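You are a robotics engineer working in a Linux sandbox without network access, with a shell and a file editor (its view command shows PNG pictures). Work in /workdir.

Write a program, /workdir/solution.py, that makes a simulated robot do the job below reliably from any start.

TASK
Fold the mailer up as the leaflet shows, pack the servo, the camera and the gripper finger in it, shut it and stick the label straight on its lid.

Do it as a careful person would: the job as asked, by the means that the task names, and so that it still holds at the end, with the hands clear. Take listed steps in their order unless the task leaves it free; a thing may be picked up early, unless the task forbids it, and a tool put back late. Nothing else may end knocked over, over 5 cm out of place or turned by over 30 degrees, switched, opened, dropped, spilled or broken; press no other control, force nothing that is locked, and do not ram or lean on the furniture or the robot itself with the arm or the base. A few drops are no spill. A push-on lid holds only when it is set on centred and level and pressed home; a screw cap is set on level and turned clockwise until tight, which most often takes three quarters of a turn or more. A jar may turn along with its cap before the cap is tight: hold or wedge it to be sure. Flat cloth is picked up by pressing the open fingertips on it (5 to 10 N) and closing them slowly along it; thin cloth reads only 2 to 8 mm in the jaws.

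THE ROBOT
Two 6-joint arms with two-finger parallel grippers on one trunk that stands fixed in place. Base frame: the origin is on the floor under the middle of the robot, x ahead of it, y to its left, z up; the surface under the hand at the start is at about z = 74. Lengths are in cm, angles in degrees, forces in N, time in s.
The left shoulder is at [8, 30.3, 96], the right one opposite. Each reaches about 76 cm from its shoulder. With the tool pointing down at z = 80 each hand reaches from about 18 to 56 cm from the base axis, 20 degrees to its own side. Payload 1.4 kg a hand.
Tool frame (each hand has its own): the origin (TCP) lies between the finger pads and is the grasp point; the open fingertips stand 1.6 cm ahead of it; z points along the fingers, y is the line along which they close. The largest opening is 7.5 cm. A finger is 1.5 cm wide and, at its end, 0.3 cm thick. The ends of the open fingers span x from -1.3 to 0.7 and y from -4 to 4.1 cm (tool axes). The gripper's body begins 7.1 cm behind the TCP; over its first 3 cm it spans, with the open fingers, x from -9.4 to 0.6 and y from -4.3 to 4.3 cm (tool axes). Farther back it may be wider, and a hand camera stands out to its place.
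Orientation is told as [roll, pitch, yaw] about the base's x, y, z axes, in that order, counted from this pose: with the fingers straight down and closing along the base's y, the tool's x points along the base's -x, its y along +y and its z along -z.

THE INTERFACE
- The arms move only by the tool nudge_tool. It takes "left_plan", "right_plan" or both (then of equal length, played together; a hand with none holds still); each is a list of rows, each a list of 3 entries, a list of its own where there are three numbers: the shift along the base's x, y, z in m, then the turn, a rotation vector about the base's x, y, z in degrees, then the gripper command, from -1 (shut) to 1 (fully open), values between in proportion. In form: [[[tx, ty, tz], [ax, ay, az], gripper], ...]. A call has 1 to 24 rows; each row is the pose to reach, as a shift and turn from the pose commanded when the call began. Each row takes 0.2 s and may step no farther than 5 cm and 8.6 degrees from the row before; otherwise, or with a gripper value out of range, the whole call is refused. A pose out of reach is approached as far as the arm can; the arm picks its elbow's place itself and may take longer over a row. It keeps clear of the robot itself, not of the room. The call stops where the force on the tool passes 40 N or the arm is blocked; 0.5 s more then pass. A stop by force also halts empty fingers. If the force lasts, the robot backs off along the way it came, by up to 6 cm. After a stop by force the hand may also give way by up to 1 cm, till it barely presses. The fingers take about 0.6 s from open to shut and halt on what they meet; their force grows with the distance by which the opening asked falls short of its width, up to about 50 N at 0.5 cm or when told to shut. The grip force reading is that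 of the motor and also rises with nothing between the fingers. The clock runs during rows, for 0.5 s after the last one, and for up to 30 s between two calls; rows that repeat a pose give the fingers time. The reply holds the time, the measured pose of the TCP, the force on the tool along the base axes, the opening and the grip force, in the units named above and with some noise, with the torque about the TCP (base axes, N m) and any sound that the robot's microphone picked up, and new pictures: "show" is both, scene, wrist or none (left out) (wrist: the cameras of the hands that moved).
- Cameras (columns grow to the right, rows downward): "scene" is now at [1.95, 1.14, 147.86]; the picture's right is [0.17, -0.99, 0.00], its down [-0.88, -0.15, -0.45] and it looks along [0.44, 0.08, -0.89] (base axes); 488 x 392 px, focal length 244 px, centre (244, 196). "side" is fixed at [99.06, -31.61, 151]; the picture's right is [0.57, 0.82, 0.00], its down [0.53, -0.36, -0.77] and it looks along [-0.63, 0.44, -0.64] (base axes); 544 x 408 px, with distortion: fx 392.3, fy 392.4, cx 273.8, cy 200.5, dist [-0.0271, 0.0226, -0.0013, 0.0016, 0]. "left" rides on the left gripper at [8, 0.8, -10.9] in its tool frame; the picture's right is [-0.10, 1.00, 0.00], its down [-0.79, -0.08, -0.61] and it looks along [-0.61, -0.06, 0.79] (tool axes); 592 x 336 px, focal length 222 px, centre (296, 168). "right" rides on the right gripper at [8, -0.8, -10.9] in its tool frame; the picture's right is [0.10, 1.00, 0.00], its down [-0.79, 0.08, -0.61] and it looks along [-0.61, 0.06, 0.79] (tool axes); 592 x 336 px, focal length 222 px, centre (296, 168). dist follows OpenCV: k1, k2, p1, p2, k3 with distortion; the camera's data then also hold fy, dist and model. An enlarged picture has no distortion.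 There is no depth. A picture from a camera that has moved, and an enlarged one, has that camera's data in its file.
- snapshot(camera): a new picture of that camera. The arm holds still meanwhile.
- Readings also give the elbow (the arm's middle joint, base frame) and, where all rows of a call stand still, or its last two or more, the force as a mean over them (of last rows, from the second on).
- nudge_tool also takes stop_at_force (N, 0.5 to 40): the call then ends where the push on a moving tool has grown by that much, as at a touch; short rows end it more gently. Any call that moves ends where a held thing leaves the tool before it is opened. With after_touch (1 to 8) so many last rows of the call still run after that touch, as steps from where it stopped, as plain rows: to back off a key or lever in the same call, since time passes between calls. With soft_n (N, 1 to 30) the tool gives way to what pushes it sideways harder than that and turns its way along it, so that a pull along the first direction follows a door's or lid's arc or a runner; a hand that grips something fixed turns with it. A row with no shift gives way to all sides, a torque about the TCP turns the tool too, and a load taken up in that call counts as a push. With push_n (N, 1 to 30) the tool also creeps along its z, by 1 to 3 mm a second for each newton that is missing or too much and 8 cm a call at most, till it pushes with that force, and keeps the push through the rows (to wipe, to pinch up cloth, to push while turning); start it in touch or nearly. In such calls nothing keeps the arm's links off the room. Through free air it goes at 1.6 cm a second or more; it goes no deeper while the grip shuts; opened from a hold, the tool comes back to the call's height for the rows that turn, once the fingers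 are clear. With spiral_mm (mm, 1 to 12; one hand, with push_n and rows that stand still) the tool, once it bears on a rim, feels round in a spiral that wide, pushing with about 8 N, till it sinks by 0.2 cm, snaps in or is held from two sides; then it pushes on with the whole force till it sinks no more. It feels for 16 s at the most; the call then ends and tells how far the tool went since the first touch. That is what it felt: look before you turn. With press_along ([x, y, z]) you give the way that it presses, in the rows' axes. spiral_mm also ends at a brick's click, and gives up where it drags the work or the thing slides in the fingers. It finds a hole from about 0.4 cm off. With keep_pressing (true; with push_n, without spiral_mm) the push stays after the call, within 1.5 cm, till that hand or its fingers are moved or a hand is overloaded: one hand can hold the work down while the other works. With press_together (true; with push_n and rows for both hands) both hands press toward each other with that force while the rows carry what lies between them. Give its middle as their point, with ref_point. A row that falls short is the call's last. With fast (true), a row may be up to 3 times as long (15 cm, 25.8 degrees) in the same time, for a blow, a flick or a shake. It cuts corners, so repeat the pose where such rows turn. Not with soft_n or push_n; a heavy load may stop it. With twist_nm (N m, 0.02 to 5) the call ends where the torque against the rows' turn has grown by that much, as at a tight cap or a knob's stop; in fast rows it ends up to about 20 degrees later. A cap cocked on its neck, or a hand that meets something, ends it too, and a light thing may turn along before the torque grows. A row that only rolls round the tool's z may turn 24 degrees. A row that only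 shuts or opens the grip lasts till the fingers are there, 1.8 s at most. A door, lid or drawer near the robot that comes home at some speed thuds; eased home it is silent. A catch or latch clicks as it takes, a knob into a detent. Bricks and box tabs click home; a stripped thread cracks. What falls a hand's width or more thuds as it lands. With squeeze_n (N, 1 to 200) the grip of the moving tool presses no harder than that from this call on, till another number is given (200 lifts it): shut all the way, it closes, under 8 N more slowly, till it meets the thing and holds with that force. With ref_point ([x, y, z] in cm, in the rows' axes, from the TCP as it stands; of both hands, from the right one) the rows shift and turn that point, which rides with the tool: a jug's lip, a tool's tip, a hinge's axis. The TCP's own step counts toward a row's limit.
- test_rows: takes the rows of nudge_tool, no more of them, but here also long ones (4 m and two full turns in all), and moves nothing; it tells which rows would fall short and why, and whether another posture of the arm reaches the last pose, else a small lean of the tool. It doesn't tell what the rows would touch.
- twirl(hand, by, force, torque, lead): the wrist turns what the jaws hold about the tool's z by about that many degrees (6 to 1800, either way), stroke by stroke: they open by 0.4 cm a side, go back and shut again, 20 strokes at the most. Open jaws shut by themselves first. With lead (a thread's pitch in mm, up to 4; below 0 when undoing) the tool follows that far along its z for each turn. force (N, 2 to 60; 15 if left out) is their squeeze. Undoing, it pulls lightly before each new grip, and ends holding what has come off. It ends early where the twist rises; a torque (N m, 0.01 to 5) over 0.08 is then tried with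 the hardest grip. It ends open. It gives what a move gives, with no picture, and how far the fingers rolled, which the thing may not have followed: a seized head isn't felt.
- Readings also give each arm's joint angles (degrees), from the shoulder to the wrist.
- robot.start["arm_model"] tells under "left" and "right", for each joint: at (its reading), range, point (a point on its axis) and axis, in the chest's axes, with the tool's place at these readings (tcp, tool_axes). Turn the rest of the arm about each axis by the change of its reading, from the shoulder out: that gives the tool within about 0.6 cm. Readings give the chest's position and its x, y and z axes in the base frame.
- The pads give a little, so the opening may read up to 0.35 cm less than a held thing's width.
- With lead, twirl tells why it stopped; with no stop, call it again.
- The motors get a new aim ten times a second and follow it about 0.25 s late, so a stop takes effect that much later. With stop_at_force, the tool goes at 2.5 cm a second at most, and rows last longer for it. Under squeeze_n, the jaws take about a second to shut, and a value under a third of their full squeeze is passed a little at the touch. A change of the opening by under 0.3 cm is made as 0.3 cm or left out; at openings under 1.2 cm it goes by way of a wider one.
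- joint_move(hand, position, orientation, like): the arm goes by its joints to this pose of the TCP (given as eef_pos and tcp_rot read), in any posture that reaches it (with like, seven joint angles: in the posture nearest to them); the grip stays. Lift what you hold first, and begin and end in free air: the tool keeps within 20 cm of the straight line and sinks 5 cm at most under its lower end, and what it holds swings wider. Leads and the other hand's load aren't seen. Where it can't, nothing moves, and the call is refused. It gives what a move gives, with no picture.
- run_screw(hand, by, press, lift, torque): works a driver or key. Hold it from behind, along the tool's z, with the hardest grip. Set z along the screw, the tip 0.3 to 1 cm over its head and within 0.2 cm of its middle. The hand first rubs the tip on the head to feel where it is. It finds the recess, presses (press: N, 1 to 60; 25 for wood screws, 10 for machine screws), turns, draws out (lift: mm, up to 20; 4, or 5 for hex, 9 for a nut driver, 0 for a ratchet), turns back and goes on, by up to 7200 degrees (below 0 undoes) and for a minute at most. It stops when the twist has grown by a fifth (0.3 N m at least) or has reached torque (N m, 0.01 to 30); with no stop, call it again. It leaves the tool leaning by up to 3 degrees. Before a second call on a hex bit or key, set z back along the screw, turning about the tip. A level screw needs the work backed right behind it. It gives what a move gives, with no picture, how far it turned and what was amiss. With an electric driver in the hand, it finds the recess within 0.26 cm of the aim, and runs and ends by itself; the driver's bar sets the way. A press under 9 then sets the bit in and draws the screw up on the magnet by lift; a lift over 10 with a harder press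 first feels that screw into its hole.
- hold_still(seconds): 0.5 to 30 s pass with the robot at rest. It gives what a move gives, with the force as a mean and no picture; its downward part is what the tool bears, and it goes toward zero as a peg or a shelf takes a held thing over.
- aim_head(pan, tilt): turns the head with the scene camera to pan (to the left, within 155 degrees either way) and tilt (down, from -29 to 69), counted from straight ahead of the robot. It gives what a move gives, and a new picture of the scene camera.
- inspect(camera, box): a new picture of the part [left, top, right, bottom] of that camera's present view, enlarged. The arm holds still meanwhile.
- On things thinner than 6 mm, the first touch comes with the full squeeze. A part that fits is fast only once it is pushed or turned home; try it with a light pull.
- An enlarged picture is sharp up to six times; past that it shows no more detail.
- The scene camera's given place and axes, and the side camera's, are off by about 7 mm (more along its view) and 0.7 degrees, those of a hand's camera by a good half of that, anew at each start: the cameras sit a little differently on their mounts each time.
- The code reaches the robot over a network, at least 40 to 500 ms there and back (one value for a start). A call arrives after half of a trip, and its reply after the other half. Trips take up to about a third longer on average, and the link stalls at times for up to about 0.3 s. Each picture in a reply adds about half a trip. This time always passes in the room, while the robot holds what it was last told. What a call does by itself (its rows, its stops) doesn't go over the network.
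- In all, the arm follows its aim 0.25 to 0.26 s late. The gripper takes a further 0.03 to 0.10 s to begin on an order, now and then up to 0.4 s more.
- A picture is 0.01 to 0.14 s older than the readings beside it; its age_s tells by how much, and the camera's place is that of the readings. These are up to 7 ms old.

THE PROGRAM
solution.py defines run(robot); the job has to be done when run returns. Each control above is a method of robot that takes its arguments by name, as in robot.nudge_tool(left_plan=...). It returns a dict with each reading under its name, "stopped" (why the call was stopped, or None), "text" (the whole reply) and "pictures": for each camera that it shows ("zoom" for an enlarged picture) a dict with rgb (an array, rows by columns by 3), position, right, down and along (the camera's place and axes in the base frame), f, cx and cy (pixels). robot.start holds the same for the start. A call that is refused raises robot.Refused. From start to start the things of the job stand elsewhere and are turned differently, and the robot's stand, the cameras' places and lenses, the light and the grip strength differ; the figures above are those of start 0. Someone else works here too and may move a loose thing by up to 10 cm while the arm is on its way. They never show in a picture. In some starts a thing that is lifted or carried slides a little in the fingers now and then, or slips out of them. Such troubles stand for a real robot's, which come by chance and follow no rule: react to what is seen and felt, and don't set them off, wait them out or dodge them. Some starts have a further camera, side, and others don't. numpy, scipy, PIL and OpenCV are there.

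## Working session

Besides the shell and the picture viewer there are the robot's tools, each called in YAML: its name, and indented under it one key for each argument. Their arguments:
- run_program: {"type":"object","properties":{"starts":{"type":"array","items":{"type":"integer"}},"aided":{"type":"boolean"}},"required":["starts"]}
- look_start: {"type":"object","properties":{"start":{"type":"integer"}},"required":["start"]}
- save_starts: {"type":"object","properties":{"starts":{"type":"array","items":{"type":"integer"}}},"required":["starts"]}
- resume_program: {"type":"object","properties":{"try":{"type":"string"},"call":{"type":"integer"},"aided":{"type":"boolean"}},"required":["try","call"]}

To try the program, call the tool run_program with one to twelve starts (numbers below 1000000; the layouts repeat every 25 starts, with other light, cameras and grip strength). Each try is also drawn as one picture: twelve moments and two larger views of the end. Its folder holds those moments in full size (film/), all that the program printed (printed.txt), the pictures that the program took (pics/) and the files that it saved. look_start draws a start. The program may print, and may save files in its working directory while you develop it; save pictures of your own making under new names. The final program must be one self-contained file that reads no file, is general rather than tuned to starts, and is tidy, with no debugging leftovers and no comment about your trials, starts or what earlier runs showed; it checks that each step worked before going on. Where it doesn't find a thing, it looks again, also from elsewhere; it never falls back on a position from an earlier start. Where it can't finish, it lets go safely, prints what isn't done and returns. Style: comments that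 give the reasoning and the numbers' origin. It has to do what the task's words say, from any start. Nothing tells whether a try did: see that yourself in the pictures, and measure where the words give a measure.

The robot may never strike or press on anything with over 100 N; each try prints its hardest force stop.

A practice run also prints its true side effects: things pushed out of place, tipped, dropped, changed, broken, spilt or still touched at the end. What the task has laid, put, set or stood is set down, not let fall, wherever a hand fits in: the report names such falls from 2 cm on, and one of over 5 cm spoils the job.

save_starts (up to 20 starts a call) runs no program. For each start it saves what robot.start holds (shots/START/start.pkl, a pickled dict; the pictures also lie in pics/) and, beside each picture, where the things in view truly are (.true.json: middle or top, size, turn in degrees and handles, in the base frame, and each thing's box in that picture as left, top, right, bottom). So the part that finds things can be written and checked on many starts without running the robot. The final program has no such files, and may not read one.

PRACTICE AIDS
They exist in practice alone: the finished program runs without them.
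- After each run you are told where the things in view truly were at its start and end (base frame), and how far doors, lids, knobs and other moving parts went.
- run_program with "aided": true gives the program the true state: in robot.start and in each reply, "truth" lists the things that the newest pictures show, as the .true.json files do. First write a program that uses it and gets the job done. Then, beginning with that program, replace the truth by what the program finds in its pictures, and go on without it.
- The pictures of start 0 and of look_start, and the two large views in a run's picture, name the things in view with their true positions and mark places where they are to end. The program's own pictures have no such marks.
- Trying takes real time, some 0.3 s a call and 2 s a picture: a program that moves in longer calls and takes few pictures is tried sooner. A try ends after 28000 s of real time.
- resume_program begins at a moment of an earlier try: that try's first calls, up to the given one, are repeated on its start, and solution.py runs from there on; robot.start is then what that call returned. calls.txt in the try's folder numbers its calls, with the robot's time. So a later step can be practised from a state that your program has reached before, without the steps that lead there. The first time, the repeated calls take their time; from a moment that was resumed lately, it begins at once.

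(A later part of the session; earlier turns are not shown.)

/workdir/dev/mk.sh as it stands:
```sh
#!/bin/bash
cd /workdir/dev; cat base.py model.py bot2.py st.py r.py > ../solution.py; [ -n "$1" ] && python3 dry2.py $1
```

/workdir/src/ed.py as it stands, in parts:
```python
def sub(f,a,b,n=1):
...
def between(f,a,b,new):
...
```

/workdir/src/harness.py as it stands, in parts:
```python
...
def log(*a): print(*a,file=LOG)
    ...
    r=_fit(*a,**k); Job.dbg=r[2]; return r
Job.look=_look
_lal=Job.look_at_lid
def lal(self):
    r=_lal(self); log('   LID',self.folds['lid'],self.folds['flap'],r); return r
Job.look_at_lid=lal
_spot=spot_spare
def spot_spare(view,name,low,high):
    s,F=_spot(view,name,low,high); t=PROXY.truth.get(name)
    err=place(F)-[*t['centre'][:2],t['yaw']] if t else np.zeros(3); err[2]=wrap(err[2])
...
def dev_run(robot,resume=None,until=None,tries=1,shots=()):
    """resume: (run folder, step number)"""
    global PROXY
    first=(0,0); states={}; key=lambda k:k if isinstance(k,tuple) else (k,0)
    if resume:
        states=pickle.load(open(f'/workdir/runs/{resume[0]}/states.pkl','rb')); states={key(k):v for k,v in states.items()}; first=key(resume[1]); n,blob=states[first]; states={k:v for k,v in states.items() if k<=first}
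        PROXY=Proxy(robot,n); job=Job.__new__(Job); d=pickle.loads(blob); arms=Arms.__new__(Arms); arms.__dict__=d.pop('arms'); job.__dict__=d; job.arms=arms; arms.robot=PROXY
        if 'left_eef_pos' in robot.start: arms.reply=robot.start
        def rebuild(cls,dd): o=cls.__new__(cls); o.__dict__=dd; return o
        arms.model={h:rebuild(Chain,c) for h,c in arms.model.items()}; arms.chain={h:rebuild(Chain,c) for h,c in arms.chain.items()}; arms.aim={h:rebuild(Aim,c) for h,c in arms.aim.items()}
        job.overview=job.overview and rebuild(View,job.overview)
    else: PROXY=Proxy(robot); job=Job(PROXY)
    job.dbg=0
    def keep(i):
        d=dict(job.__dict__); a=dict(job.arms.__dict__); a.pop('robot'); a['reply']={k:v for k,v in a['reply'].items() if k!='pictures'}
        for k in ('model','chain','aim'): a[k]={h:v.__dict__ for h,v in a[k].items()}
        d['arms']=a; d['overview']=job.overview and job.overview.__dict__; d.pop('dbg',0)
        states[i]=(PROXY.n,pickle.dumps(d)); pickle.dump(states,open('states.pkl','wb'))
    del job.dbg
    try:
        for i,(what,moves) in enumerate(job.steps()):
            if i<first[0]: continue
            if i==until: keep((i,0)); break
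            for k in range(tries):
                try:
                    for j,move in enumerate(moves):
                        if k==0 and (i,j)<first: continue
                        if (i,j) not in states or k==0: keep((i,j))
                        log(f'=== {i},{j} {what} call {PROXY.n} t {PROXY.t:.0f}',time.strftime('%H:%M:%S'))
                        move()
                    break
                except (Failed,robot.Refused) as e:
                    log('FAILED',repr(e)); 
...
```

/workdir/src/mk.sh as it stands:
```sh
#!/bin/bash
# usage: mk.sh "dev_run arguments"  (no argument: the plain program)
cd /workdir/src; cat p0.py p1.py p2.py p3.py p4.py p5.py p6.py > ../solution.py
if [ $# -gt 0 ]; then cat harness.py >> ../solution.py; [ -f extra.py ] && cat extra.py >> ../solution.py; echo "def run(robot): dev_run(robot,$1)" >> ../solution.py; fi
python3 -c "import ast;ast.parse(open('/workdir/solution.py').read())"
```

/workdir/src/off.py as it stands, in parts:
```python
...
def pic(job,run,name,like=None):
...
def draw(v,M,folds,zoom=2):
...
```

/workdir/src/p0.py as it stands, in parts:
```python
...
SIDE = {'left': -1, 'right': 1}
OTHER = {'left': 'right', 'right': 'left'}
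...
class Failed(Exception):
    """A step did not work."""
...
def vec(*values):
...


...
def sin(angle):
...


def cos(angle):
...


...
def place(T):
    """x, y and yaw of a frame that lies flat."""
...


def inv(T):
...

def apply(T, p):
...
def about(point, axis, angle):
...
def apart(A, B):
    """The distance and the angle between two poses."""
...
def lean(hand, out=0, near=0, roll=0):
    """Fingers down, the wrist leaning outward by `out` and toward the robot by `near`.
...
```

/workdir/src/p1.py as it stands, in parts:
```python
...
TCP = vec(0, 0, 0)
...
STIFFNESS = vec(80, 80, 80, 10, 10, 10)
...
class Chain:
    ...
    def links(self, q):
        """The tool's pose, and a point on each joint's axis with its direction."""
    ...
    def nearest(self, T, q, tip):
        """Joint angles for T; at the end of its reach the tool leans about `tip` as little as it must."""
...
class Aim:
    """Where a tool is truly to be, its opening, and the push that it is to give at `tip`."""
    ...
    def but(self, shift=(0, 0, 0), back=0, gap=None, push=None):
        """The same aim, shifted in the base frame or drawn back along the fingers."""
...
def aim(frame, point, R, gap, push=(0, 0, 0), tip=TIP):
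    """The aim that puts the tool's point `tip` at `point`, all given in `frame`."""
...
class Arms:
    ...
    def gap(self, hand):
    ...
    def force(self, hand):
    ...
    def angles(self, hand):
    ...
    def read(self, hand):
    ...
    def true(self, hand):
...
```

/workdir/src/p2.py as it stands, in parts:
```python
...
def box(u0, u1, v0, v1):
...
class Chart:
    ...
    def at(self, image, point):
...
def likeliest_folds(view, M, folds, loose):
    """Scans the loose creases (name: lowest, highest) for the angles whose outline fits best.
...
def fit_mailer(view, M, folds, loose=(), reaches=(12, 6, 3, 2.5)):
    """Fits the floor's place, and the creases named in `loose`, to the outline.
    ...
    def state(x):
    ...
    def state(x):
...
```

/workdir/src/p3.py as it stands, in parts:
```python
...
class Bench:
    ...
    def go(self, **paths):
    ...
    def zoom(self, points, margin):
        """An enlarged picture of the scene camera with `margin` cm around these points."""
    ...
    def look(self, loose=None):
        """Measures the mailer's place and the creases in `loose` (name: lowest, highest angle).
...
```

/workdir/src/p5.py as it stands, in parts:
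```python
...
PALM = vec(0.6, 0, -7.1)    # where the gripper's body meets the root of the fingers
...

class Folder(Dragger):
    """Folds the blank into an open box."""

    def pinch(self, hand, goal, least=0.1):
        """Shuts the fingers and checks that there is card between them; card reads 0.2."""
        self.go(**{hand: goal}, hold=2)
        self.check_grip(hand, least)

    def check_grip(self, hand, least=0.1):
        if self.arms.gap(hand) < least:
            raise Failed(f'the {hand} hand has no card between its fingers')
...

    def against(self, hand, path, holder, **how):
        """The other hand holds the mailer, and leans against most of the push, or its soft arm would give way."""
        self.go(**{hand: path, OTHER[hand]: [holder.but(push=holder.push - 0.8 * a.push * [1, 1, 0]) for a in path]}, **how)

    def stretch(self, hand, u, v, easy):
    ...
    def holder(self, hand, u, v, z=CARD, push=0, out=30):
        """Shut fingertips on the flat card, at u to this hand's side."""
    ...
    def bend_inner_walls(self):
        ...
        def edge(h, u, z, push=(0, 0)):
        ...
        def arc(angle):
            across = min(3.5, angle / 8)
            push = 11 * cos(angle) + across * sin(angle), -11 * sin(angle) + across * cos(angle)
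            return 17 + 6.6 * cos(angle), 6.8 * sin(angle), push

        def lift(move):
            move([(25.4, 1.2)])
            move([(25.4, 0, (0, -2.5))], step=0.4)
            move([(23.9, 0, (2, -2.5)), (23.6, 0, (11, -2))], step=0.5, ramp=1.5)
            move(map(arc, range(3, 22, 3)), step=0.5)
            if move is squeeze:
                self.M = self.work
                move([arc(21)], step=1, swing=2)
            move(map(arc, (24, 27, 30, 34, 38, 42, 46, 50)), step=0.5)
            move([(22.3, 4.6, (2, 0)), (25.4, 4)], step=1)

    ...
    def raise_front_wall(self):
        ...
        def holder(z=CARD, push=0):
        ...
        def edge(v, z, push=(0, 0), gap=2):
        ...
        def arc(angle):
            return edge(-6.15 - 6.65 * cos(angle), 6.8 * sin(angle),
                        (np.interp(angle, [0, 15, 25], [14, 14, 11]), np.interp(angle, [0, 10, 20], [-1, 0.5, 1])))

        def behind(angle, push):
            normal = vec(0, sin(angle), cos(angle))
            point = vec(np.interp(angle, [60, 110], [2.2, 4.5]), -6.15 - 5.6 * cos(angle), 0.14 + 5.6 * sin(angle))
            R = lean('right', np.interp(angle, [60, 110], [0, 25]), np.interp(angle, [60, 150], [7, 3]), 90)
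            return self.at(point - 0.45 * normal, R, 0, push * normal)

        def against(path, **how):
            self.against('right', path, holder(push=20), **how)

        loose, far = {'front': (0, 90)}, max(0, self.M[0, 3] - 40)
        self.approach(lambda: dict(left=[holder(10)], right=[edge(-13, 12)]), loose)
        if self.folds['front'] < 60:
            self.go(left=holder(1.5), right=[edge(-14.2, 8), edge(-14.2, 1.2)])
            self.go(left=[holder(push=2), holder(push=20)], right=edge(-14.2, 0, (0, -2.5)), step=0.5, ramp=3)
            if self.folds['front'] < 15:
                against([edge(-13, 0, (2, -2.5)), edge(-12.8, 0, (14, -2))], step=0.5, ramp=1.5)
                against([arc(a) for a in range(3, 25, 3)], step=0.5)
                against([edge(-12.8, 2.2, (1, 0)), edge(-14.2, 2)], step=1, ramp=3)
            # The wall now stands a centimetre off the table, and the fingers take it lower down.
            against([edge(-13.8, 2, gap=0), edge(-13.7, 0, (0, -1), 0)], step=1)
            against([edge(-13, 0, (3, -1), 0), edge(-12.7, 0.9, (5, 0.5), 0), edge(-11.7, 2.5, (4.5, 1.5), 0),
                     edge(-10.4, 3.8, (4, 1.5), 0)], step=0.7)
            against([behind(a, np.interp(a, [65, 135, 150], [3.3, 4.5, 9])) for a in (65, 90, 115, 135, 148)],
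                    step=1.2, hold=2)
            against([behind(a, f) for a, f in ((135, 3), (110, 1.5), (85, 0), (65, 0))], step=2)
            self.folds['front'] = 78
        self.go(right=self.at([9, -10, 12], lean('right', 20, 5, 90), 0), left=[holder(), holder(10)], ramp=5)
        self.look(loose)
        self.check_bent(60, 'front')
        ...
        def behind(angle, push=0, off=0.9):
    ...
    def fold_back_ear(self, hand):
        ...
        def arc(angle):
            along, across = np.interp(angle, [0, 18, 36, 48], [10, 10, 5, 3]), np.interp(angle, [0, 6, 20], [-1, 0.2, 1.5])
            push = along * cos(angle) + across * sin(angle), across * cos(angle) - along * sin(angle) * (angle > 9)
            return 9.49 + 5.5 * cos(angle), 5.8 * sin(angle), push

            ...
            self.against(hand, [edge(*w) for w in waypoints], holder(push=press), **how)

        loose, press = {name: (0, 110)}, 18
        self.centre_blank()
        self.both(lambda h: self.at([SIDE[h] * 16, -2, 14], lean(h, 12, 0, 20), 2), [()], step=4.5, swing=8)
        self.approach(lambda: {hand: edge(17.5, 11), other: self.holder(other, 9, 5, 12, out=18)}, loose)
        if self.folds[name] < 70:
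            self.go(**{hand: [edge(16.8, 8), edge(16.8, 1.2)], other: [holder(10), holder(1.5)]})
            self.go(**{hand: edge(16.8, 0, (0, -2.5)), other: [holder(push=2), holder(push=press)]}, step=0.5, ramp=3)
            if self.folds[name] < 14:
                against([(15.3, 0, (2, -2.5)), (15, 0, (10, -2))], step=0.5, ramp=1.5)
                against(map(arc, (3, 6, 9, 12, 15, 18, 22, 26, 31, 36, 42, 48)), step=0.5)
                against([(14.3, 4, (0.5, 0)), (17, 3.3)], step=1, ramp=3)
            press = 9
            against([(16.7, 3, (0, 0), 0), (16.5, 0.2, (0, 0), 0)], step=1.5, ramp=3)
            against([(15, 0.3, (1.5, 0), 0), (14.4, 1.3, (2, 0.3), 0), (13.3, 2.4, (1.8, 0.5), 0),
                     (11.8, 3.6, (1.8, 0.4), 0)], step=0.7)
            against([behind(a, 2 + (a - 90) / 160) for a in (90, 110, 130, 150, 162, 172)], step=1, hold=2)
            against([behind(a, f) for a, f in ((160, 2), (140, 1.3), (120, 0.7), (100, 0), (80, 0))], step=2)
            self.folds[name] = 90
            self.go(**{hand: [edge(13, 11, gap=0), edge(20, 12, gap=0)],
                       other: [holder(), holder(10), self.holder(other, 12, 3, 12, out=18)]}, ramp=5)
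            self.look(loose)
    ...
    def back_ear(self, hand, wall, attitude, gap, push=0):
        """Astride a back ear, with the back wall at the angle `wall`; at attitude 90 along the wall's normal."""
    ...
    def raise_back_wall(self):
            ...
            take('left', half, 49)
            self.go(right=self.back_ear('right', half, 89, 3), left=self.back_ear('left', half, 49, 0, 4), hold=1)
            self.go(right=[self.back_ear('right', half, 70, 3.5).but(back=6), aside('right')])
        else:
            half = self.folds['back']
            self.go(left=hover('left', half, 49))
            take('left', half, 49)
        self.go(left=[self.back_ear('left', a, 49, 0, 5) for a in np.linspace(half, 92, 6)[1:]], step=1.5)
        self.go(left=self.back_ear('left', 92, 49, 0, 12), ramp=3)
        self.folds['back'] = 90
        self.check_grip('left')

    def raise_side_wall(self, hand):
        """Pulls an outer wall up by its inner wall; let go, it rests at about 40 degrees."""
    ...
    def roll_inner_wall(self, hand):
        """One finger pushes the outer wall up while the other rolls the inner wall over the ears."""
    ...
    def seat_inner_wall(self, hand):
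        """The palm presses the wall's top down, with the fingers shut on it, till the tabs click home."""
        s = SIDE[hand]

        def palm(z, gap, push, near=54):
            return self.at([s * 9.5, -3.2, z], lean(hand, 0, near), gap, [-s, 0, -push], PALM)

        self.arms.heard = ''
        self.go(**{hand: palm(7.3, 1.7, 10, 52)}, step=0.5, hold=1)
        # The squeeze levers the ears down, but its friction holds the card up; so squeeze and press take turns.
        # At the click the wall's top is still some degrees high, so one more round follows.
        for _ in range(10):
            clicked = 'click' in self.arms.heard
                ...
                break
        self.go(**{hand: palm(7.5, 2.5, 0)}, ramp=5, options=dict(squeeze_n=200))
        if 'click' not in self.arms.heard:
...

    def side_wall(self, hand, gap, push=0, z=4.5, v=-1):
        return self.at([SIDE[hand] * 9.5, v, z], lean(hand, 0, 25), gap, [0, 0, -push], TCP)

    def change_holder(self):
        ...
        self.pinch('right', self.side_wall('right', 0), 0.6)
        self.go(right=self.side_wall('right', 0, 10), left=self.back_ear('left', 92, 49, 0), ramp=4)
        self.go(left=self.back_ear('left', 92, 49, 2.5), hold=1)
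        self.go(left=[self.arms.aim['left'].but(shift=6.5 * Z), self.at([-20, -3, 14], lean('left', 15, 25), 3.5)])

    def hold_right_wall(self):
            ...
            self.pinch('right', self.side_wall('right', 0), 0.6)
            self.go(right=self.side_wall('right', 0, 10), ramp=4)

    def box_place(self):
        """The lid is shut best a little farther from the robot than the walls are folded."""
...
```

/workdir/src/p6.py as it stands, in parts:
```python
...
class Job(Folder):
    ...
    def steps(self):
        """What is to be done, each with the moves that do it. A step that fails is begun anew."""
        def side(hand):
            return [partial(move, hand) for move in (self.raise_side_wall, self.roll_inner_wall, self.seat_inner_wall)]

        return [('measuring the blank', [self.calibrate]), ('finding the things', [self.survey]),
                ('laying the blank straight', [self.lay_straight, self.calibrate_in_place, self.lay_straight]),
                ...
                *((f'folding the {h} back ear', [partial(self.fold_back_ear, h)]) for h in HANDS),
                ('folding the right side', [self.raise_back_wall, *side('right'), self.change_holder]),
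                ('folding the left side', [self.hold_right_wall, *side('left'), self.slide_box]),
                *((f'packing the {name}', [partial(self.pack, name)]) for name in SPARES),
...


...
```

```bash
cd /workdir; grep -A14 "did not click" runs/088_start165/log.txt | head -16 | cut -c1-200; echo; grep -A10 "right hand is held up" runs/088_start172/log.txt | head -12 | cut -c1-200; echo; grep -A22 "did not click" runs/088_start158/log.txt | head -24 | cut -c1-200; cat src/off.py
```

```text
FAILED Failed("the right wall's tabs did not click home")
222   l[-10.4,3.3,2.4] e[-0.1,0,-0.1] F[0,0,0] g1.40  Rt=63 B=81 
223   r[8.6,5.2,3.9] e[-0.1,0,0.1] F[0,-1,-1] g3.67  Rt=57 
224   l[-10.1,-0.5,5.8] e[0.1,0.1,0.2] F[1,2,-1] g1.40  
225   l[-10.1,-0.6,11.9] e[0,0,0.3] F[-1,0,0] g1.40  
226   r[8.8,1.0,6.5] e[0,0,-0.1] F[-1,2,-1] g3.70  MAI(36.3,-1.7,0.5,-98,t2) Ri=81 Rt=47 B=77 
227   r[8.7,1.1,12.7] e[-0.1,0.1,0.1] F[1,1,-2] g3.67  MAI(36.4,-1.4,1.3,-97,t10) Ri=63 Rt=38 Ro=52 Rbe=86 
228   l[-39.6,-14.6,25.7] e[0.1,0,-0.3] F[1,-1,-1] g0.20 r[36.3,-13.3,25.8] e[0.1,-0.1,-0.2] F[-1,-1,-2] g00  MAI(16.6,29.8,19.8,-103,t82) CAM(42.3,33.1,0.9,163) GRI(50.1,26.4,0.9,-13) F=70 B=50 Lfe=8
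=== 9,0 folding the right side call 228 t 477 19:00:09
229   l[-19.0,-3.2,14.0] e[0,-0.2,0] F[-1,-1,-1] g3.50 r[19.0,-3.2,13.8] e[0,-0.2,-0.2] F[1,-2,1] g3.50  MAI(20.8,29.7,5.5,-89,t44) CAM(42.7,33.7,0.9,160) Ro=46 
231 LOOK [ 26.3  27.1 -74.6] err [ 5.5 -2.6 14.4] n 44 moved {'B': -7}
232   l[-11.1,1.6,26.2] e[-0.2,-0.1,0.2] F[1,0,-1] g00 r[62.4,-18.6,26.0] e[0,-0.2,0] F[-1,1,-1] g00  
235   l[-8.8,-5.2,14.9] e[0,0,0] F[0,0,-1] g4.45  left hand out of reach, approached as far as the arm can: row 9 (row 9: the arm would meet the robot's body; s stopped in row 9 (left hand): the arm w
FAILED Stopped("a move ended early: stopped in row 9 (left hand): the arm was blocked (arm near the robot's body); the commanded pose is now the measured one")
236   l[-8.9,-5.2,15.0] e[-0.1,0,0.1] F[0,0,-1] g5.65  

FAILED Failed('the right hand is held up')
254   l[-10.8,2.9,3.0] e[-0.4,-0.9,-1.0] F[0,0,-1] g1.42  MAI(39.7,10.1,0.1,-89) Rt=30 Ri=116 
255   r[7.4,4.1,5.0] e[-0.6,0.6,0.4] F[0,-1,2] g3.76  Rbe=89 B=76 Rt=25 Ri=110 
256   l[-10.3,-0.1,7.0] e[0,0.1,0.1] F[0,1,-1] g1.42  
257   l[-10.1,-0.1,13.0] e[0.1,0.2,0.1] F[0,0,-1] g1.42  
258   r[8.2,0,7.9] e[0.1,0.1,0] F[-1,1,1] g3.76  MAI(36.6,10.3,0.1,-95) B=60 Ro=82 Rt=14 Ri=86 
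259   r[8.1,-0.1,13.9] e[0,0,-0.1] F[-1,0,-1] g3.76  MAI(37.0,10.3,2.1,-95,t18) Rbe=82 Ro=50 Ri=68 
260   l[-29.1,-14.1,25.9] e[-0.1,0,-0.1] F[1,-1,-1] g00 r[47.2,-13.0,25.6] e[0.3,0.1,-0.4] F[-1,0,-1] g0.20  MAI(14.4,-25.0,17.7,-83,t64) B=38 Ro=41 Rt=6 Ri=44 
=== 9,0 folding the right side call 260 t 465 18:58:10
261   l[-19.0,-3.2,13.9] e[0,-0.2,-0.1] F[0,0,0] g3.50 r[19.0,-3.1,14.1] e[0,-0.1,0.1] F[0,-2,0] g3.50  MAI(19.2,-26.1,8.3,-78,t50) B=45 
FAILED Failed('the mailer is not where it was')

FAILED Failed("the left wall's tabs did not click home")
277   l[-8.6,4.7,3.3] e[0.1,0.1,0] F[0,-1,-1] g3.70  Li=96 Lt=57 
278   r[10.1,-1.1,3.2] e[0,0,0] F[1,-1,0] g2.05  
279   l[-8.7,0.5,6.1] e[0.1,0,-0.1] F[1,1,-2] g3.70  MAI(36.3,-3.3,1.0,-85,t5) Li=90 Lt=50 
280   l[-8.7,0.4,12.2] e[0,-0.1,-0.1] F[-1,0,-1] g3.69  MAI(37.4,-4.0,0.1,-92) Li=74 Lt=43 
281   r[10,-3.2,7.8] e[-0.1,0,0] F[0,2,0] g2.05  
282   r[10,-3.1,13.7] e[-0.1,0,0] F[1,-1,-1] g2.05  Lo=52 
283   l[-41.8,-14.4,25.8] e[-0.3,-0.2,-0.2] F[1,-2,-2] g00 r[34.7,-13.5,25.8] e[0.2,0.1,-0.2] F[-1,-1,-1] g00  
=== 10,0 folding the left side call 283 t 618 19:06:29
284   r[9.5,-4.1,11.1] e[0,-0.1,0.1] F[2,-1,0] g3.50  
285 LOOK [ 37.8  -4.1 -92.4] err [ 0.4 -0.1 -0.4] n 84 moved 
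286   r[9.6,-4.1,11.0] e[0.1,-0.1,0] F[0,1,0] g3.50  
287 LOOK [ 37.9   0.  -92.4] err [ 0.5  4.  -0.4] n 80 moved 
288   r[9.4,-4.0,10.9] e[-0.1,0,-0.1] F[2,-1,0] g3.50  
289 LOOK [ 37.9   0.1 -92.3] err [ 0.5  4.1 -0.3] n 67  
290   r[9.7,-1.1,4.4] e[0.2,-0.1,-0.1] F[0,-1,1] g3.50  
291   r[9.7,-1.1,4.3] e[0.2,-0.1,-0.2] F[0,1,0] g00  
FAILED Failed('the right hand has no card between its fingers')
292   l[-37.9,-14.7,25.7] e[-0.1,-0.1,-0.1] F[2,-1,-1] g1.20  
293   r[9.7,-0.4,2.9] e[0,0.1,0] F[2,1,0] g1.20  
294   r[9.9,-2.8,7.2] e[0.2,-0.3,-0.3] F[-1,0,0] g1.20  
295   r[9.8,-2.8,13.5] e[0.1,-0.2,0] F[0,0,0] g1.20  
296   l[-37.6,-14.5,26.0] e[-0.2,-0.1,0] F[0,0,-1] g00 r[38.7,-11.3,25.8] e[0.1,0.1,-0.2] F[-1,-1,-2] g00  
"""offline access to a run's pictures"""
import pickle,json,sys
from PIL import Image
exec(''.join(open(f'/workdir/src/p{i}.py').read() for i in range(7)))
np.set_printoptions(legacy='1.25',suppress=True,precision=1,linewidth=250)
def state(run,key):
    n,blob=pickle.load(open(f'/workdir/runs/{run}/states.pkl','rb'))[key]
    job=Job.__new__(Job); d=pickle.loads(blob); arms=Arms.__new__(Arms); arms.__dict__=d.pop('arms'); job.__dict__=d; job.arms=arms
    def rebuild(cls,dd): o=cls.__new__(cls); o.__dict__=dd; return o
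    arms.model={h:rebuild(Chain,c) for h,c in arms.model.items()}; arms.chain={h:rebuild(Chain,c) for h,c in arms.chain.items()}; arms.aim={h:rebuild(Aim,c) for h,c in arms.aim.items()}
    job.overview=job.overview and rebuild(View,job.overview); return job
def pic(job,run,name,like=None):
    p=json.load(open(f'/workdir/runs/{run}/pics/{name}.json')); p['rgb']=np.array(Image.open(f'/workdir/runs/{run}/pics/{name}.png').convert('RGB'))
    cam=name.split('_')[1]; cam='scene' if cam=='zoom' else cam
    v=View(p); v.rgb=p['rgb']; v.T=v.given@job.mount[cam]
    if cam in HANDS:
        s=SIDE[cam]; C=pose([8,-0.8*s,-10.9],np.c_[unit([0.1*s,1,0]),unit([-0.79,0.08*s,-0.61]),unit([-0.61,0.06*s,0.79])])
        m=job.arms.model[cam]; q=m.solve(v.given@inv(C),m.at if like is None else np.array(like,float),100)[0]
        v.T=job.arms.chain[cam].forward(q)@inv(m.forward(q))@v.T
    return v
def draw(v,M,folds,zoom=2):
    c=v.colours(); im=v.rgb.copy(); im[c['card']]=im[c['card']]//2+[120,0,0]; im[c['table']]=im[c['table']]//2+[0,100,0]
    im=cv2.resize(im,None,fx=zoom,fy=zoom)
    for T,o in zip(folded(M,folds),OUTLINES): cv2.polylines(im,[np.round(v.project(apply(T,raised(o,0)))*zoom).astype(np.int32)],True,(255,255,0))
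    return im[:,:,::-1]
```

```bash
cd /workdir; cat > /tmp/lag2.py <<'E'
exec(open('/workdir/src/off.py').read())
def lag(job,h,w):
    ch=job.arms.chain[h]; q=ch.nearest(w.T,job.arms.angles(h),w.tip); now,p,a=ch.links(q)
    return np.degrees(np.cross(a,apply(now,w.tip)-p)@w.push/100/STIFFNESS)
for r in (152,155,158,160,163,164,165,171):
    for key,h in (((9,3),'right'),((10,3),'left')):
        try: j=state(f'088_start{r}',key)
        except KeyError: continue
        s=SIDE[h]; w=j.at([s*9.5,-3.2,7.2],lean(h,0,54),1,[-s,0,-29],PALM); print(r,h,place(j.M),lag(j,h,w))
E
python3 /tmp/lag2.py
cat > /tmp/lb.py <<'E'
exec(open('/workdir/src/off.py').read())
import glob,re,time
for r,B in ((152,84),(155,81),(158,89),(160,80),(163,88),(164,86),(165,88),(171,88),(172,81)):
    run=f'088_start{r}'; n=pickle.load(open(f'runs/{run}/states.pkl','rb'))[(9,1)][0]
    L=open(f'runs/{run}/log.txt').read(); n=int(re.search(r'=== 9,1.*?call (\d+)',L).group(1))
    j=state(run,(9,1)); f=sorted(x for x in glob.glob(f'runs/{run}/pics/*zoom.png') if int(x.split('/')[-1][:3])>=n)[0].split('/')[-1][:-4]
    v=pic(j,run,f); loose={'back':(66,108)}
    M,folds,c=fit_mailer(v,j.M,likeliest_folds(v,j.M,j.folds,loose),loose); print(r,n,f,B,round(folds['back'],1),place(M),c)
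E
python3 /tmp/lb.py; grep -n "def likeliest_folds" -A22 src/p2.py;  grep -n "def fit_mailer" -A28 src/p2.py
```

```text
152 right [ 39.    0.8 -91.5] [ 0.3  7.   4.  13.9 -4.3  0.3]
152 left [ 39.6   1.3 -90.5] [ 0.3  6.7  4.  14.8 -3.8  0.3]
155 right [ 39.2   8.2 -88.2] [ 0.3  7.8  4.5 12.8 -4.9  0.3]
155 left [ 40.    8.7 -87.9] [ 0.2  6.3  3.7 16.2 -2.8  0.3]
158 right [ 38.2  -4.2 -91.7] [ 0.2  6.1  3.5 14.8 -3.8  0.3]
158 left [ 38.9  -3.6 -90.4] [ 0.3  7.7  4.4 14.1 -4.2  0.3]
160 right [ 38.1   6.9 -88.5] [ 0.3  7.7  4.4 13.3 -4.7  0.3]
160 left [ 39.5   7.  -86.8] [ 0.2  5.9  3.5 15.3 -3.5  0.3]
163 right [ 39.4   0.5 -93.5] [ 0.3  6.8  3.9 13.4 -4.6  0.3]
163 left [ 40.    1.1 -94.3] [ 0.3  7.2  4.2 15.7 -3.3  0.3]
164 right [ 38.4  -0.1 -91.4] [ 0.3  6.7  3.8 13.9 -4.3  0.3]
164 left [ 39.1   0.6 -90.2] [ 0.2  6.7  3.9 14.5 -4.   0.3]
165 right [ 38.9  -2.  -91. ] [ 0.3  6.7  3.8 14.7 -3.9  0.3]
171 right [ 39.1  -1.  -92.8] [ 0.3  6.8  3.9 14.1 -4.2  0.3]
171 left [ 39.9  -0.6 -92.4] [ 0.2  7.3  4.2 15.3 -3.5  0.3]
152 239 248_zoom 84 85.4 [ 39.7   0.7 -90.2] 168
155 213 219_zoom 81 84.5 [ 38.7   8.9 -90.2] 178
158 191 196_zoom 89 85.1 [ 38.8  -4.1 -92.3] 191
160 167 167_zoom 80 84.7 [ 38.5   7.3 -90.2] 164
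163 213 219_zoom 88 85.0 [ 39.2   0.5 -92.6] 186
164 181 181_zoom 86 85.3 [ 39.1   0.1 -90.5] 187
165 180 182_zoom 88 84.6 [ 39.   -2.  -91.2] 189
171 237 242_zoom 88 85.1 [ 39.   -1.1 -91.8] 188
172 231 237_zoom 81 84.1 [ 38.5   9.2 -89.8] 175
257:def likeliest_folds(view, M, folds, loose):
258-    """Scans the loose creases (name: lowest, highest) for the angles whose outline fits best.
259-
260-    Where card hides behind card several angles fit alike: then the expected one stays.
261-    """
262-    colour = view.colours()
263-    area = (norm(view.T[:3, 3] - M[:3, 3]) / view.f) ** 2    # of a pixel, in square cm
264-    weights = area * (colour['card'].astype(np.float32) - colour['table'])
265-    expected = [folds.get(name, 0) for name in loose]
266-
267-    def score(angles):
268-        covered = np.vdot(view.silhouette(folded(M, {**folds, **dict(zip(loose, angles))})), weights)
269-        return covered - 0.04 * np.abs(np.subtract(angles, expected)).sum()
270-
271-    choices = [[angle, *range(low, high + 1, 6)] for angle, (low, high) in zip(expected, loose.values())]
272-    return {**folds, **dict(zip(loose, max(itertools.product(*choices), key=score)))}
273-
274-
275-def fit_mailer(view, M, folds, loose=(), reaches=(12, 6, 3, 2.5)):
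276-    """Fits the floor's place, and the creases named in `loose`, to the outline.
277-
278-    Gives the frame, all creases and the number of outline points that agree to a pixel.
279-    """
275:def fit_mailer(view, M, folds, loose=(), reaches=(12, 6, 3, 2.5)):
276-    """Fits the floor's place, and the creases named in `loose`, to the outline.
277-
278-    Gives the frame, all creases and the number of outline points that agree to a pixel.
279-    """
280-    spread = vec(1.5, 1.5, 5, *[3] * len(loose))
281-
282-    def state(x):
283-        bends = {name: folds.get(name, 0) + more for name, more in zip(loose, x[3:])}
284-        return flat(*(place(M) + x[:3])), {**folds, **bends}
285-
286-    def errors(x):
287-        return np.r_[view.edge_errors(edges, folded(*state(x))), x / spread]
288-
289-    x = np.zeros(len(spread))
290-    for reach in reaches:
291-        edges = view.card_edges(folded(*state(x)), reach)
292-        x = least_squares(errors, x, loss='cauchy', f_scale=max(0.6, reach / 4), x_scale=spread, max_nfev=12).x
293-    return *state(x), int((np.abs(errors(x)[:-len(x)]) < 1).sum())
294-
295-
296-def nudged(x):
297-    return pose(x[:3], from_rotvec(x[3:]))
298-
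299-
300-def fit_robot(models, scene, shots, touches, M):
301-    """Fits the arms, the cameras' mounts and the blank to pictures of the flat blank.
302-
303-    shots holds (hand, joint angles, tool pose as read, opening, view). The open fingertips
```

```bash
cd /workdir; cat > /tmp/lb.py <<'E'
exec(open('/workdir/src/off.py').read())
import glob,re,time
ims=[]
for r,B in ((158,89),(160,80)):
    run=f'088_start{r}'
    L=open(f'runs/{run}/log.txt').read(); n=int(re.search(r'=== 9,1.*?call (\d+)',L).group(1))
    j=state(run,(9,1)); print(n,[x.split('/')[-1] for x in sorted(glob.glob(f'runs/{run}/pics/*zoom.png'))][-22:])
E
python3 /tmp/lb.py; sed -n 195,200p runs/088_start158/calls.txt | cut -c1-100; ls runs/088_start158 runs/088_start158/pics | head -30
```

```text
191 ['130_zoom.png', '132_zoom.png', '145_zoom.png', '148_zoom.png', '153_zoom.png', '164_zoom.png', '170_zoom.png', '180_zoom.png', '184_zoom.png', '196_zoom.png', '197_zoom.png', '201_zoom.png', '213_zoom.png', '215_zoom.png', '218_zoom.png', '231_zoom.png', '271_zoom.png', '273_zoom.png', '330_zoom.png', '332_zoom.png', '334_zoom.png', '344_zoom.png']
167 ['408_zoom.png', '410_zoom.png', '418_zoom.png', '419_zoom.png', '428_zoom.png', '430_zoom.png', '439_zoom.png', '440_zoom.png', '449_zoom.png', '451_zoom.png', '460_zoom.png', '461_zoom.png', '464_zoom.png', '493_zoom.png', '520_zoom.png', '528_zoom.png', '531_zoom.png', '542_zoom.png', '544_zoom.png', '546_zoom.png', '548_zoom.png', '563_zoom.png']
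195 433.6 s nudge_tool
196 436.8 s nudge_tool
197 438.5 s nudge_tool
198 440.4 s nudge_tool
199 441.7 s nudge_tool
200 443.0 s nudge_tool
runs/088_start158:
calls.txt
film
film.png
log.txt
pics
printed.txt
solution.py
states.pkl

runs/088_start158/pics:
000_left.json
000_left.png
000_right.json
000_right.png
000_scene.json
000_scene.png
000_side.json
000_side.png
002_scene.json
002_scene.png
003_zoom.json
003_zoom.png
004_left.json
004_left.png
004_right.json
004_right.png
005_left.json
005_left.png
005_right.json
```

```bash
cd /workdir; cat >> src/off.py <<'E'
def zoom_after(run,n,k=0):
    import glob
    before=sum(1 for l in open(f'/workdir/runs/{run}/calls.txt') if l.split()[0].isdigit() and int(l.split()[0])<=n and 'inspect' in l)
    return sorted(glob.glob(f'/workdir/runs/{run}/pics/*zoom.png'))[before+k].split('/')[-1][:-4]
E
cat > /tmp/lb.py <<'E'
exec(open('/workdir/src/off.py').read())
import glob,re,time
for r,B in ((152,84),(155,81),(158,89),(160,80),(163,88),(164,86),(165,88),(171,88),(172,81)):
    run=f'088_start{r}'
    L=open(f'runs/{run}/log.txt').read(); n=int(re.search(r'=== 9,1.*?call (\d+)',L).group(1))
    j=state(run,(9,1)); f=zoom_after(run,n)
    v=pic(j,run,f); loose={'back':(66,108)}
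    M,folds,c=fit_mailer(v,j.M,likeliest_folds(v,j.M,j.folds,loose),loose); print(r,n,f,B,round(folds['back'],1),place(M),c)
    if r==160: cv2.imwrite('/tmp/a.png',draw(v,M,folds))
E
python3 /tmp/lb.py
```

```text
152 239 283_zoom 84 83.6 [ 39.    0.9 -91.6] 228
155 213 254_zoom 81 80.6 [ 39.1   8.3 -88.2] 228
158 191 231_zoom 89 88.2 [ 38.2  -4.2 -91.9] 221
160 167 202_zoom 80 79.6 [ 39.    6.8 -89.8] 223
163 213 254_zoom 88 88.1 [ 39.3   0.5 -93.6] 224
164 181 217_zoom 86 86.1 [ 38.4  -0.  -91.5] 221
165 180 217_zoom 88 87.9 [ 38.8  -1.9 -91.1] 220
171 237 277_zoom 88 87.9 [ 39.1  -1.  -92.9] 222
172 231 272_zoom 81 80.7 [ 38.7   8.7 -90.8] 232
```

View /tmp/a.png

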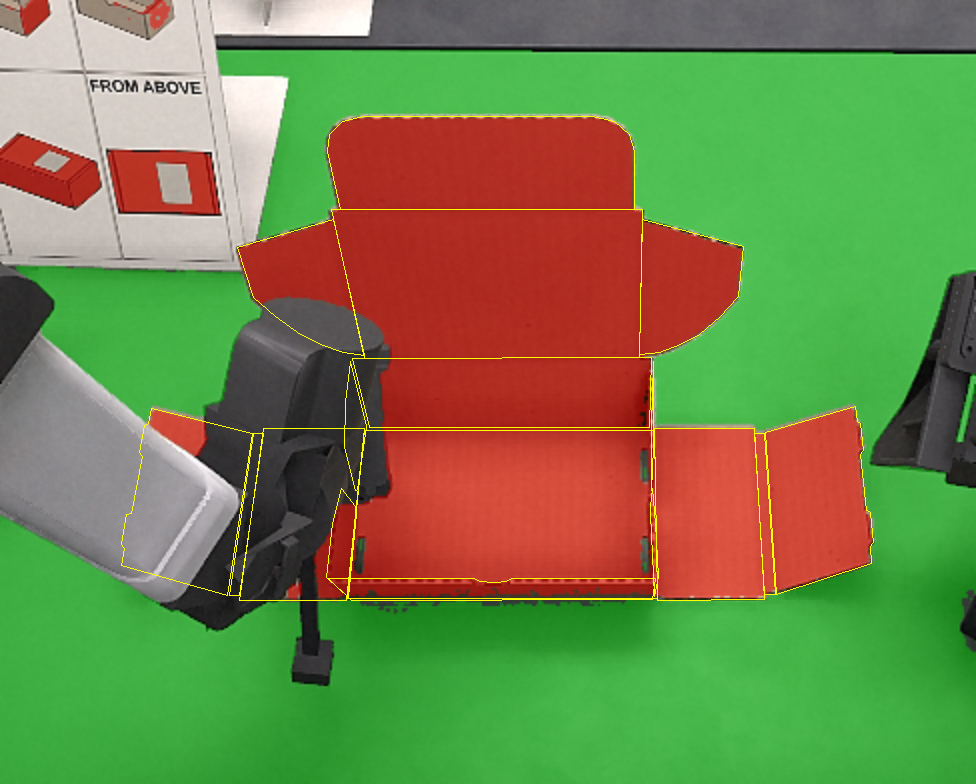

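```bash
cd /workdir/src; cat ed.py; cp -r /workdir/src /workdir/src_bak_088; cat > /tmp/e1.py <<'E'
import sys; sys.path.insert(0,'/workdir/src')
from ed import *
f='p5.py'
sub(f,'''class Folder(Dragger):
    """Folds the blank into an open box."""
''','''def lifting(angle, radius, along, across):
    """A flat panel that friction lifts by its edge: the edge's reach and height, and the push (inward, upward).

    The crease takes the force `across`; the fingertip holds on while three times that presses along the card.
    """
    across *= min(1, angle / 28)
    push = along * cos(angle) + across * sin(angle), across * cos(angle) - along * sin(angle)
    return radius * cos(angle), (radius + 0.2) * sin(angle), push


class Folder(Dragger):
    """Folds the blank into an open box."""

    hold = {}    # the hand that holds the half-folded box, with its aim
''')
sub(f,'''    def against(self, hand, path, holder, **how):
        """The other hand holds the mailer, and leans against most of the push, or its soft arm would give way."""
        self.go(**{hand: path, OTHER[hand]: [holder.but(push=holder.push - 0.8 * a.push * [1, 1, 0]) for a in path]}, **how)
''','''    def bears(self, hand):
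        """Whether the hand meets half the push that it is to give; if not, it has slipped off."""
        push = self.arms.aim[hand].push
        return -self.arms.force(hand) @ push > 0.5 * push @ push

    def against(self, hand, path, holder, share=0.8, **how):
        """The other hand holds the mailer, and leans against a share of the push, or its soft arm would give way."""
        leaning = [holder.but(push=holder.push - share * a.push * [1, 1, 0]) for a in path]
        self.go(**{hand: path, OTHER[hand]: leaning}, **how)
''')
sub(f,'''            across = min(3.5, angle / 8)
            push = 11 * cos(angle) + across * sin(angle), -11 * sin(angle) + across * cos(angle)
            return 17 + 6.6 * cos(angle), 6.8 * sin(angle), push
''','''            reach, z, push = lifting(angle, 6.6, 11, 3.5)
            return 17 + reach, z, push
''')
sub(f,"(23.6, 0, (11, -2))], step=0.5","(23.6, 0, (11, -3))], step=0.5")
sub(f,'''            return edge(-6.15 - 6.65 * cos(angle), 6.8 * sin(angle),
                        (np.interp(angle, [0, 15, 25], [14, 14, 11]), np.interp(angle, [0, 10, 20], [-1, 0.5, 1])))
''','''            reach, z, push = lifting(angle, 6.65, 14, 5)
            return edge(-6.15 - reach, z, push)
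''')
sub(f,"self.against('right', path, holder(push=20), **how)","self.against('right', path, holder(push=17), 0.57, **how)")
between(f,"            self.go(left=[holder(push=2), holder(push=20)]","            against([edge(-13, 0, (3, -1), 0)",'''            self.go(left=[holder(push=2), holder(push=17)], step=0.5, ramp=3)
            for _ in range(3 if self.folds['front'] < 12 else 0):
                against([edge(-14.2, 1.2), edge(-14.2, 0, (0, -3))], step=0.5)
                against([edge(-13, 0, (2, -3)), edge(-12.8, 0, (14, -4))], step=0.5, ramp=1.5)
                against([arc(a) for a in range(3, 43, 3)], step=0.5)
                lifted = self.bears('right')
                against([edge(-11.8, 4.2, (2, 0)), edge(-14.2, 3.5)], step=1, ramp=3)
                if lifted:
                    break
            # The wall now stands 1.5 cm off the table, and the fingers take it lower down.
            against([edge(-13.8, 2, gap=0), edge(-13.7, 0, (0, -1), 0)], step=1)
''')
between(f,"            along, across = np.interp(angle, [0, 18, 36, 48]","        def behind(angle, push):\n            return (9.49",'''            reach, z, push = lifting(angle, 5.55, 10, 2)
            return 9.49 + reach, z, push

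''')
between(f,"            self.go(**{hand: edge(16.8, 0, (0, -2.5)), other","            press = 9\n            against([(16.7",'''            self.go(**{other: [holder(push=2), holder(push=press)]}, step=0.5, ramp=3)
            for down in (4.5, 7, 3) if self.folds[name] < 14 else ():
                against([(16.8, 1.2), (16.8, 0, (0, -3))], step=0.5)
                against([(15.3, 0, (2, -3)), (15, 0, (10, -down))], step=0.5, ramp=1.5)
                against(map(arc, range(3, 46, 3)), step=0.5)
                lifted = self.bears(hand)
                against([(14.3, 4, (1, 0)), (17, 3.3)], step=1, ramp=3)
                if lifted:
                    break
''')
sub(f,'''        self.go(left=self.back_ear('left', 92, 49, 0, 12), ramp=3)
        self.folds['back'] = 90
        self.check_grip('left')
''','''        hold = self.back_ear('left', 92, 49, 0, 12)
        # Only an upright back wall keeps the side wall from leaning in and turning the ears with it.
        for _ in range(4):
            self.go(left=hold, ramp=3)
            self.check_grip('left')
            self.folds['back'] = 90
            self.look({'back': (66, 108)})
            if abs(self.folds['back'] - 89) < 2.5:
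                break
            back = self.M @ about(vec(0, 6.15, 0.14), U, 90 - self.folds['back']) @ inv(self.M)
            hold = Aim(back @ hold.T, 0, hold.push, TCP)
        self.hold = dict(left=hold)
''')
between(f,"        self.arms.heard = ''\n        self.go(**{hand: palm(7.3, 1.7","        self.go(**{hand: palm(7.5, 2.5, 0)}",'''        def move(waypoints, squeeze, **how):
            with suppress(Stopped):
                self.go(**{hand: [palm(*w) for w in waypoints]}, ramp=3, options=dict(squeeze_n=squeeze), **how)

        self.arms.heard = ''
        self.go(**{hand: palm(7.3, 1.7, 10, 52)}, step=0.5, hold=1)
        # The squeeze levers the ears down, but its friction holds the card up; so squeeze and press take turns.
        # At the click the wall's top is still some degrees high, so one more round follows.
        for _ in range(10):
            clicked = 'click' in self.arms.heard
            move([(7.3, 0, 21, near) for near in (54, 49, 59, 54)], 13, swing=3)
            if self.arms.gap(hand) > 1.4 or clicked:
                move([(7.2, 1.25, 22), (7.2, 1.25, 29)], 13, hold=3)
            else:
                # The tabs stand on the floor: unloaded, they slide over their slots, and a light squeeze keeps them there.
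                move([(7.3, 0, 8)], 16, hold=2)
                move([(7.2, 0, 29)], 5, hold=3)
            if clicked:
                break
''')
sub(f,'''    def side_wall(self, hand, gap, push=0''','''    def fold_side(self, hand):
        """Folds a side wall, with new attempts if need be, while the other hand keeps its hold."""
        for _ in range(3):
            try:
                self.go(**self.hold, ramp=4)
                self.check_grip(OTHER[hand])
                self.raise_side_wall(hand)
                self.roll_inner_wall(hand)
                return self.seat_inner_wall(hand)
            except Failed as trouble:
                print(f'Trouble with the {hand} wall: {trouble}.')
                # The wall springs open, and would wedge between fingers that are not wide apart.
                now = Aim(self.arms.true(hand), 7.5)
                self.go(**{hand: now}, **self.hold, hold=3, ramp=6, options=dict(squeeze_n=200))
                self.go(**{hand: [now.but(up * Z + SIDE[hand] * out * self.M[:3, 0]) for out, up in ((1, 4), (3, 8), (7, 11))]})
                self.look({f'{hand} wall': (0, 90), f'{hand} inner': (30, 120)})
        raise Failed(f'the {hand} wall is not locked')

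    def side_wall(self, hand, gap, push=0''')
sub(f,'''        self.go(right=self.side_wall('right', 0, 10), left=self.back_ear('left', 92, 49, 0), ramp=4)
        self.go(left=self.back_ear('left', 92, 49, 2.5), hold=1)
''','''        self.go(right=self.side_wall('right', 0, 10), left=self.hold['left'].but(push=(0, 0, 0)), ramp=4)
        self.hold = dict(right=self.arms.aim['right'])
        self.go(left=self.arms.aim['left'].but(gap=2.5), hold=1)
''')
sub(f,'''            self.go(right=self.side_wall('right', 0, 10), ramp=4)

''','''            self.hold = dict(right=self.side_wall('right', 0, 10))

''')
f='p6.py'
sub(f,'''        def side(hand):
            return [partial(move, hand) for move in (self.raise_side_wall, self.roll_inner_wall, self.seat_inner_wall)]

''','')
sub(f,"[self.raise_back_wall, *side('right'), self.change_holder]","[self.raise_back_wall, partial(self.fold_side, 'right'), self.change_holder]")
sub(f,"[self.hold_right_wall, *side('left'), self.slide_box]","[self.hold_right_wall, partial(self.fold_side, 'left'), self.slide_box]")
f='harness.py'
sub(f,'''    if resume:
        states=''','''    if isinstance(resume,list):
        def off(c):
            st=pickle.load(open(f'/workdir/runs/{c[0]}/states.pkl','rb')); r=pickle.loads(st[key(c[1])][1])['arms']['reply']
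            return sum(np.abs(np.subtract(r[k],robot.start[k])).sum() for k in ('left_joint angles','right_joint angles','t'))
        resume=min(resume,key=off); log('RESUME',resume,off(resume))
        if len(resume)>3: until=resume[3]
    if resume:
        states=''')
sub(f,'''    del job.dbg
    try:''','''    del job.dbg
    if resume and len(resume)>2 and resume[2]:
        log('=== special',time.strftime('%H:%M:%S'))
        try: globals()[resume[2]](job)
        except Exception as e: log(traceback.format_exc()[-700:])
        log('=== end',time.strftime('%H:%M:%S')); return
    try:''')
sub(f,"Job.look=_look\n","Job.look=_look\ndef print(*a):\n    log('PRINT',*a); sys.stdout.write(' '.join(map(str,a))+'\\n')\nfor _n in ('roll_inner_wall','seat_inner_wall'):\n    def _w(self,hand,_n=_n): log('---',_n,hand); return getattr(Folder,_n)(self,hand)\n    setattr(Job,_n,_w)\n")
E
python3 /tmp/e1.py; cat > extra.py <<'E'
def seat_right(job): job.seat_inner_wall('right')
def seat_left(job): job.seat_inner_wall('left')
E
./mk.sh "resume=[('088_start165',(9,3),'seat_right'),('088_start158',(10,3),'seat_left'),('088_start161',(7,0),None,9),('088_start166',(4,0),None,5)],tries=1"; grep -m1 "=== 4,0" ../runs/088_start166/log.txt; sed -n '/def raise_front_wall/,/def clamp/p' p5.py | tail -28
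```

```text
def sub(f,a,b,n=1):
    s=open(f).read(); assert s.count(a)>=1,(f,a); assert n!=1 or s.count(a)==1,(f,a,s.count(a)); open(f,'w').write(s.replace(a,b))
def between(f,a,b,new):
    s=open(f).read(); i=s.index(a); j=s.index(b,i) if b else len(s); open(f,'w').write(s[:i]+new+s[j:])
=== 4,0 raising the front wall call 98 t 182 18:45:50

        loose, far = {'front': (0, 90)}, max(0, self.M[0, 3] - 40)
        self.approach(lambda: dict(left=[holder(10)], right=[edge(-13, 12)]), loose)
        if self.folds['front'] < 60:
            self.go(left=holder(1.5), right=[edge(-14.2, 8), edge(-14.2, 1.2)])
            self.go(left=[holder(push=2), holder(push=17)], step=0.5, ramp=3)
            for _ in range(3 if self.folds['front'] < 12 else 0):
                against([edge(-14.2, 1.2), edge(-14.2, 0, (0, -3))], step=0.5)
                against([edge(-13, 0, (2, -3)), edge(-12.8, 0, (14, -4))], step=0.5, ramp=1.5)
                against([arc(a) for a in range(3, 43, 3)], step=0.5)
                lifted = self.bears('right')
                against([edge(-11.8, 4.2, (2, 0)), edge(-14.2, 3.5)], step=1, ramp=3)
                if lifted:
                    break
            # The wall now stands 1.5 cm off the table, and the fingers take it lower down.
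            against([edge(-13.8, 2, gap=0), edge(-13.7, 0, (0, -1), 0)], step=1)
            against([edge(-13, 0, (3, -1), 0), edge(-12.7, 0.9, (5, 0.5), 0), edge(-11.7, 2.5, (4.5, 1.5), 0),
                     edge(-10.4, 3.8, (4, 1.5), 0)], step=0.7)
            against([behind(a, np.interp(a, [65, 135, 150], [3.3, 4.5, 9])) for a in (65, 90, 115, 135, 148)],
                    step=1.2, hold=2)
            against([behind(a, f) for a, f in ((135, 3), (110, 1.5), (85, 0), (65, 0))], step=2)
            self.folds['front'] = 78
        self.go(right=self.at([9, -10, 12], lean('right', 20, 5, 90), 0), left=[holder(), holder(10)], ramp=5)
        self.look(loose)
        self.check_bent(60, 'front')
        self.folds['front'] = 78

    def clamp(self, hand, gap, push=(0, 0, 0)):
```

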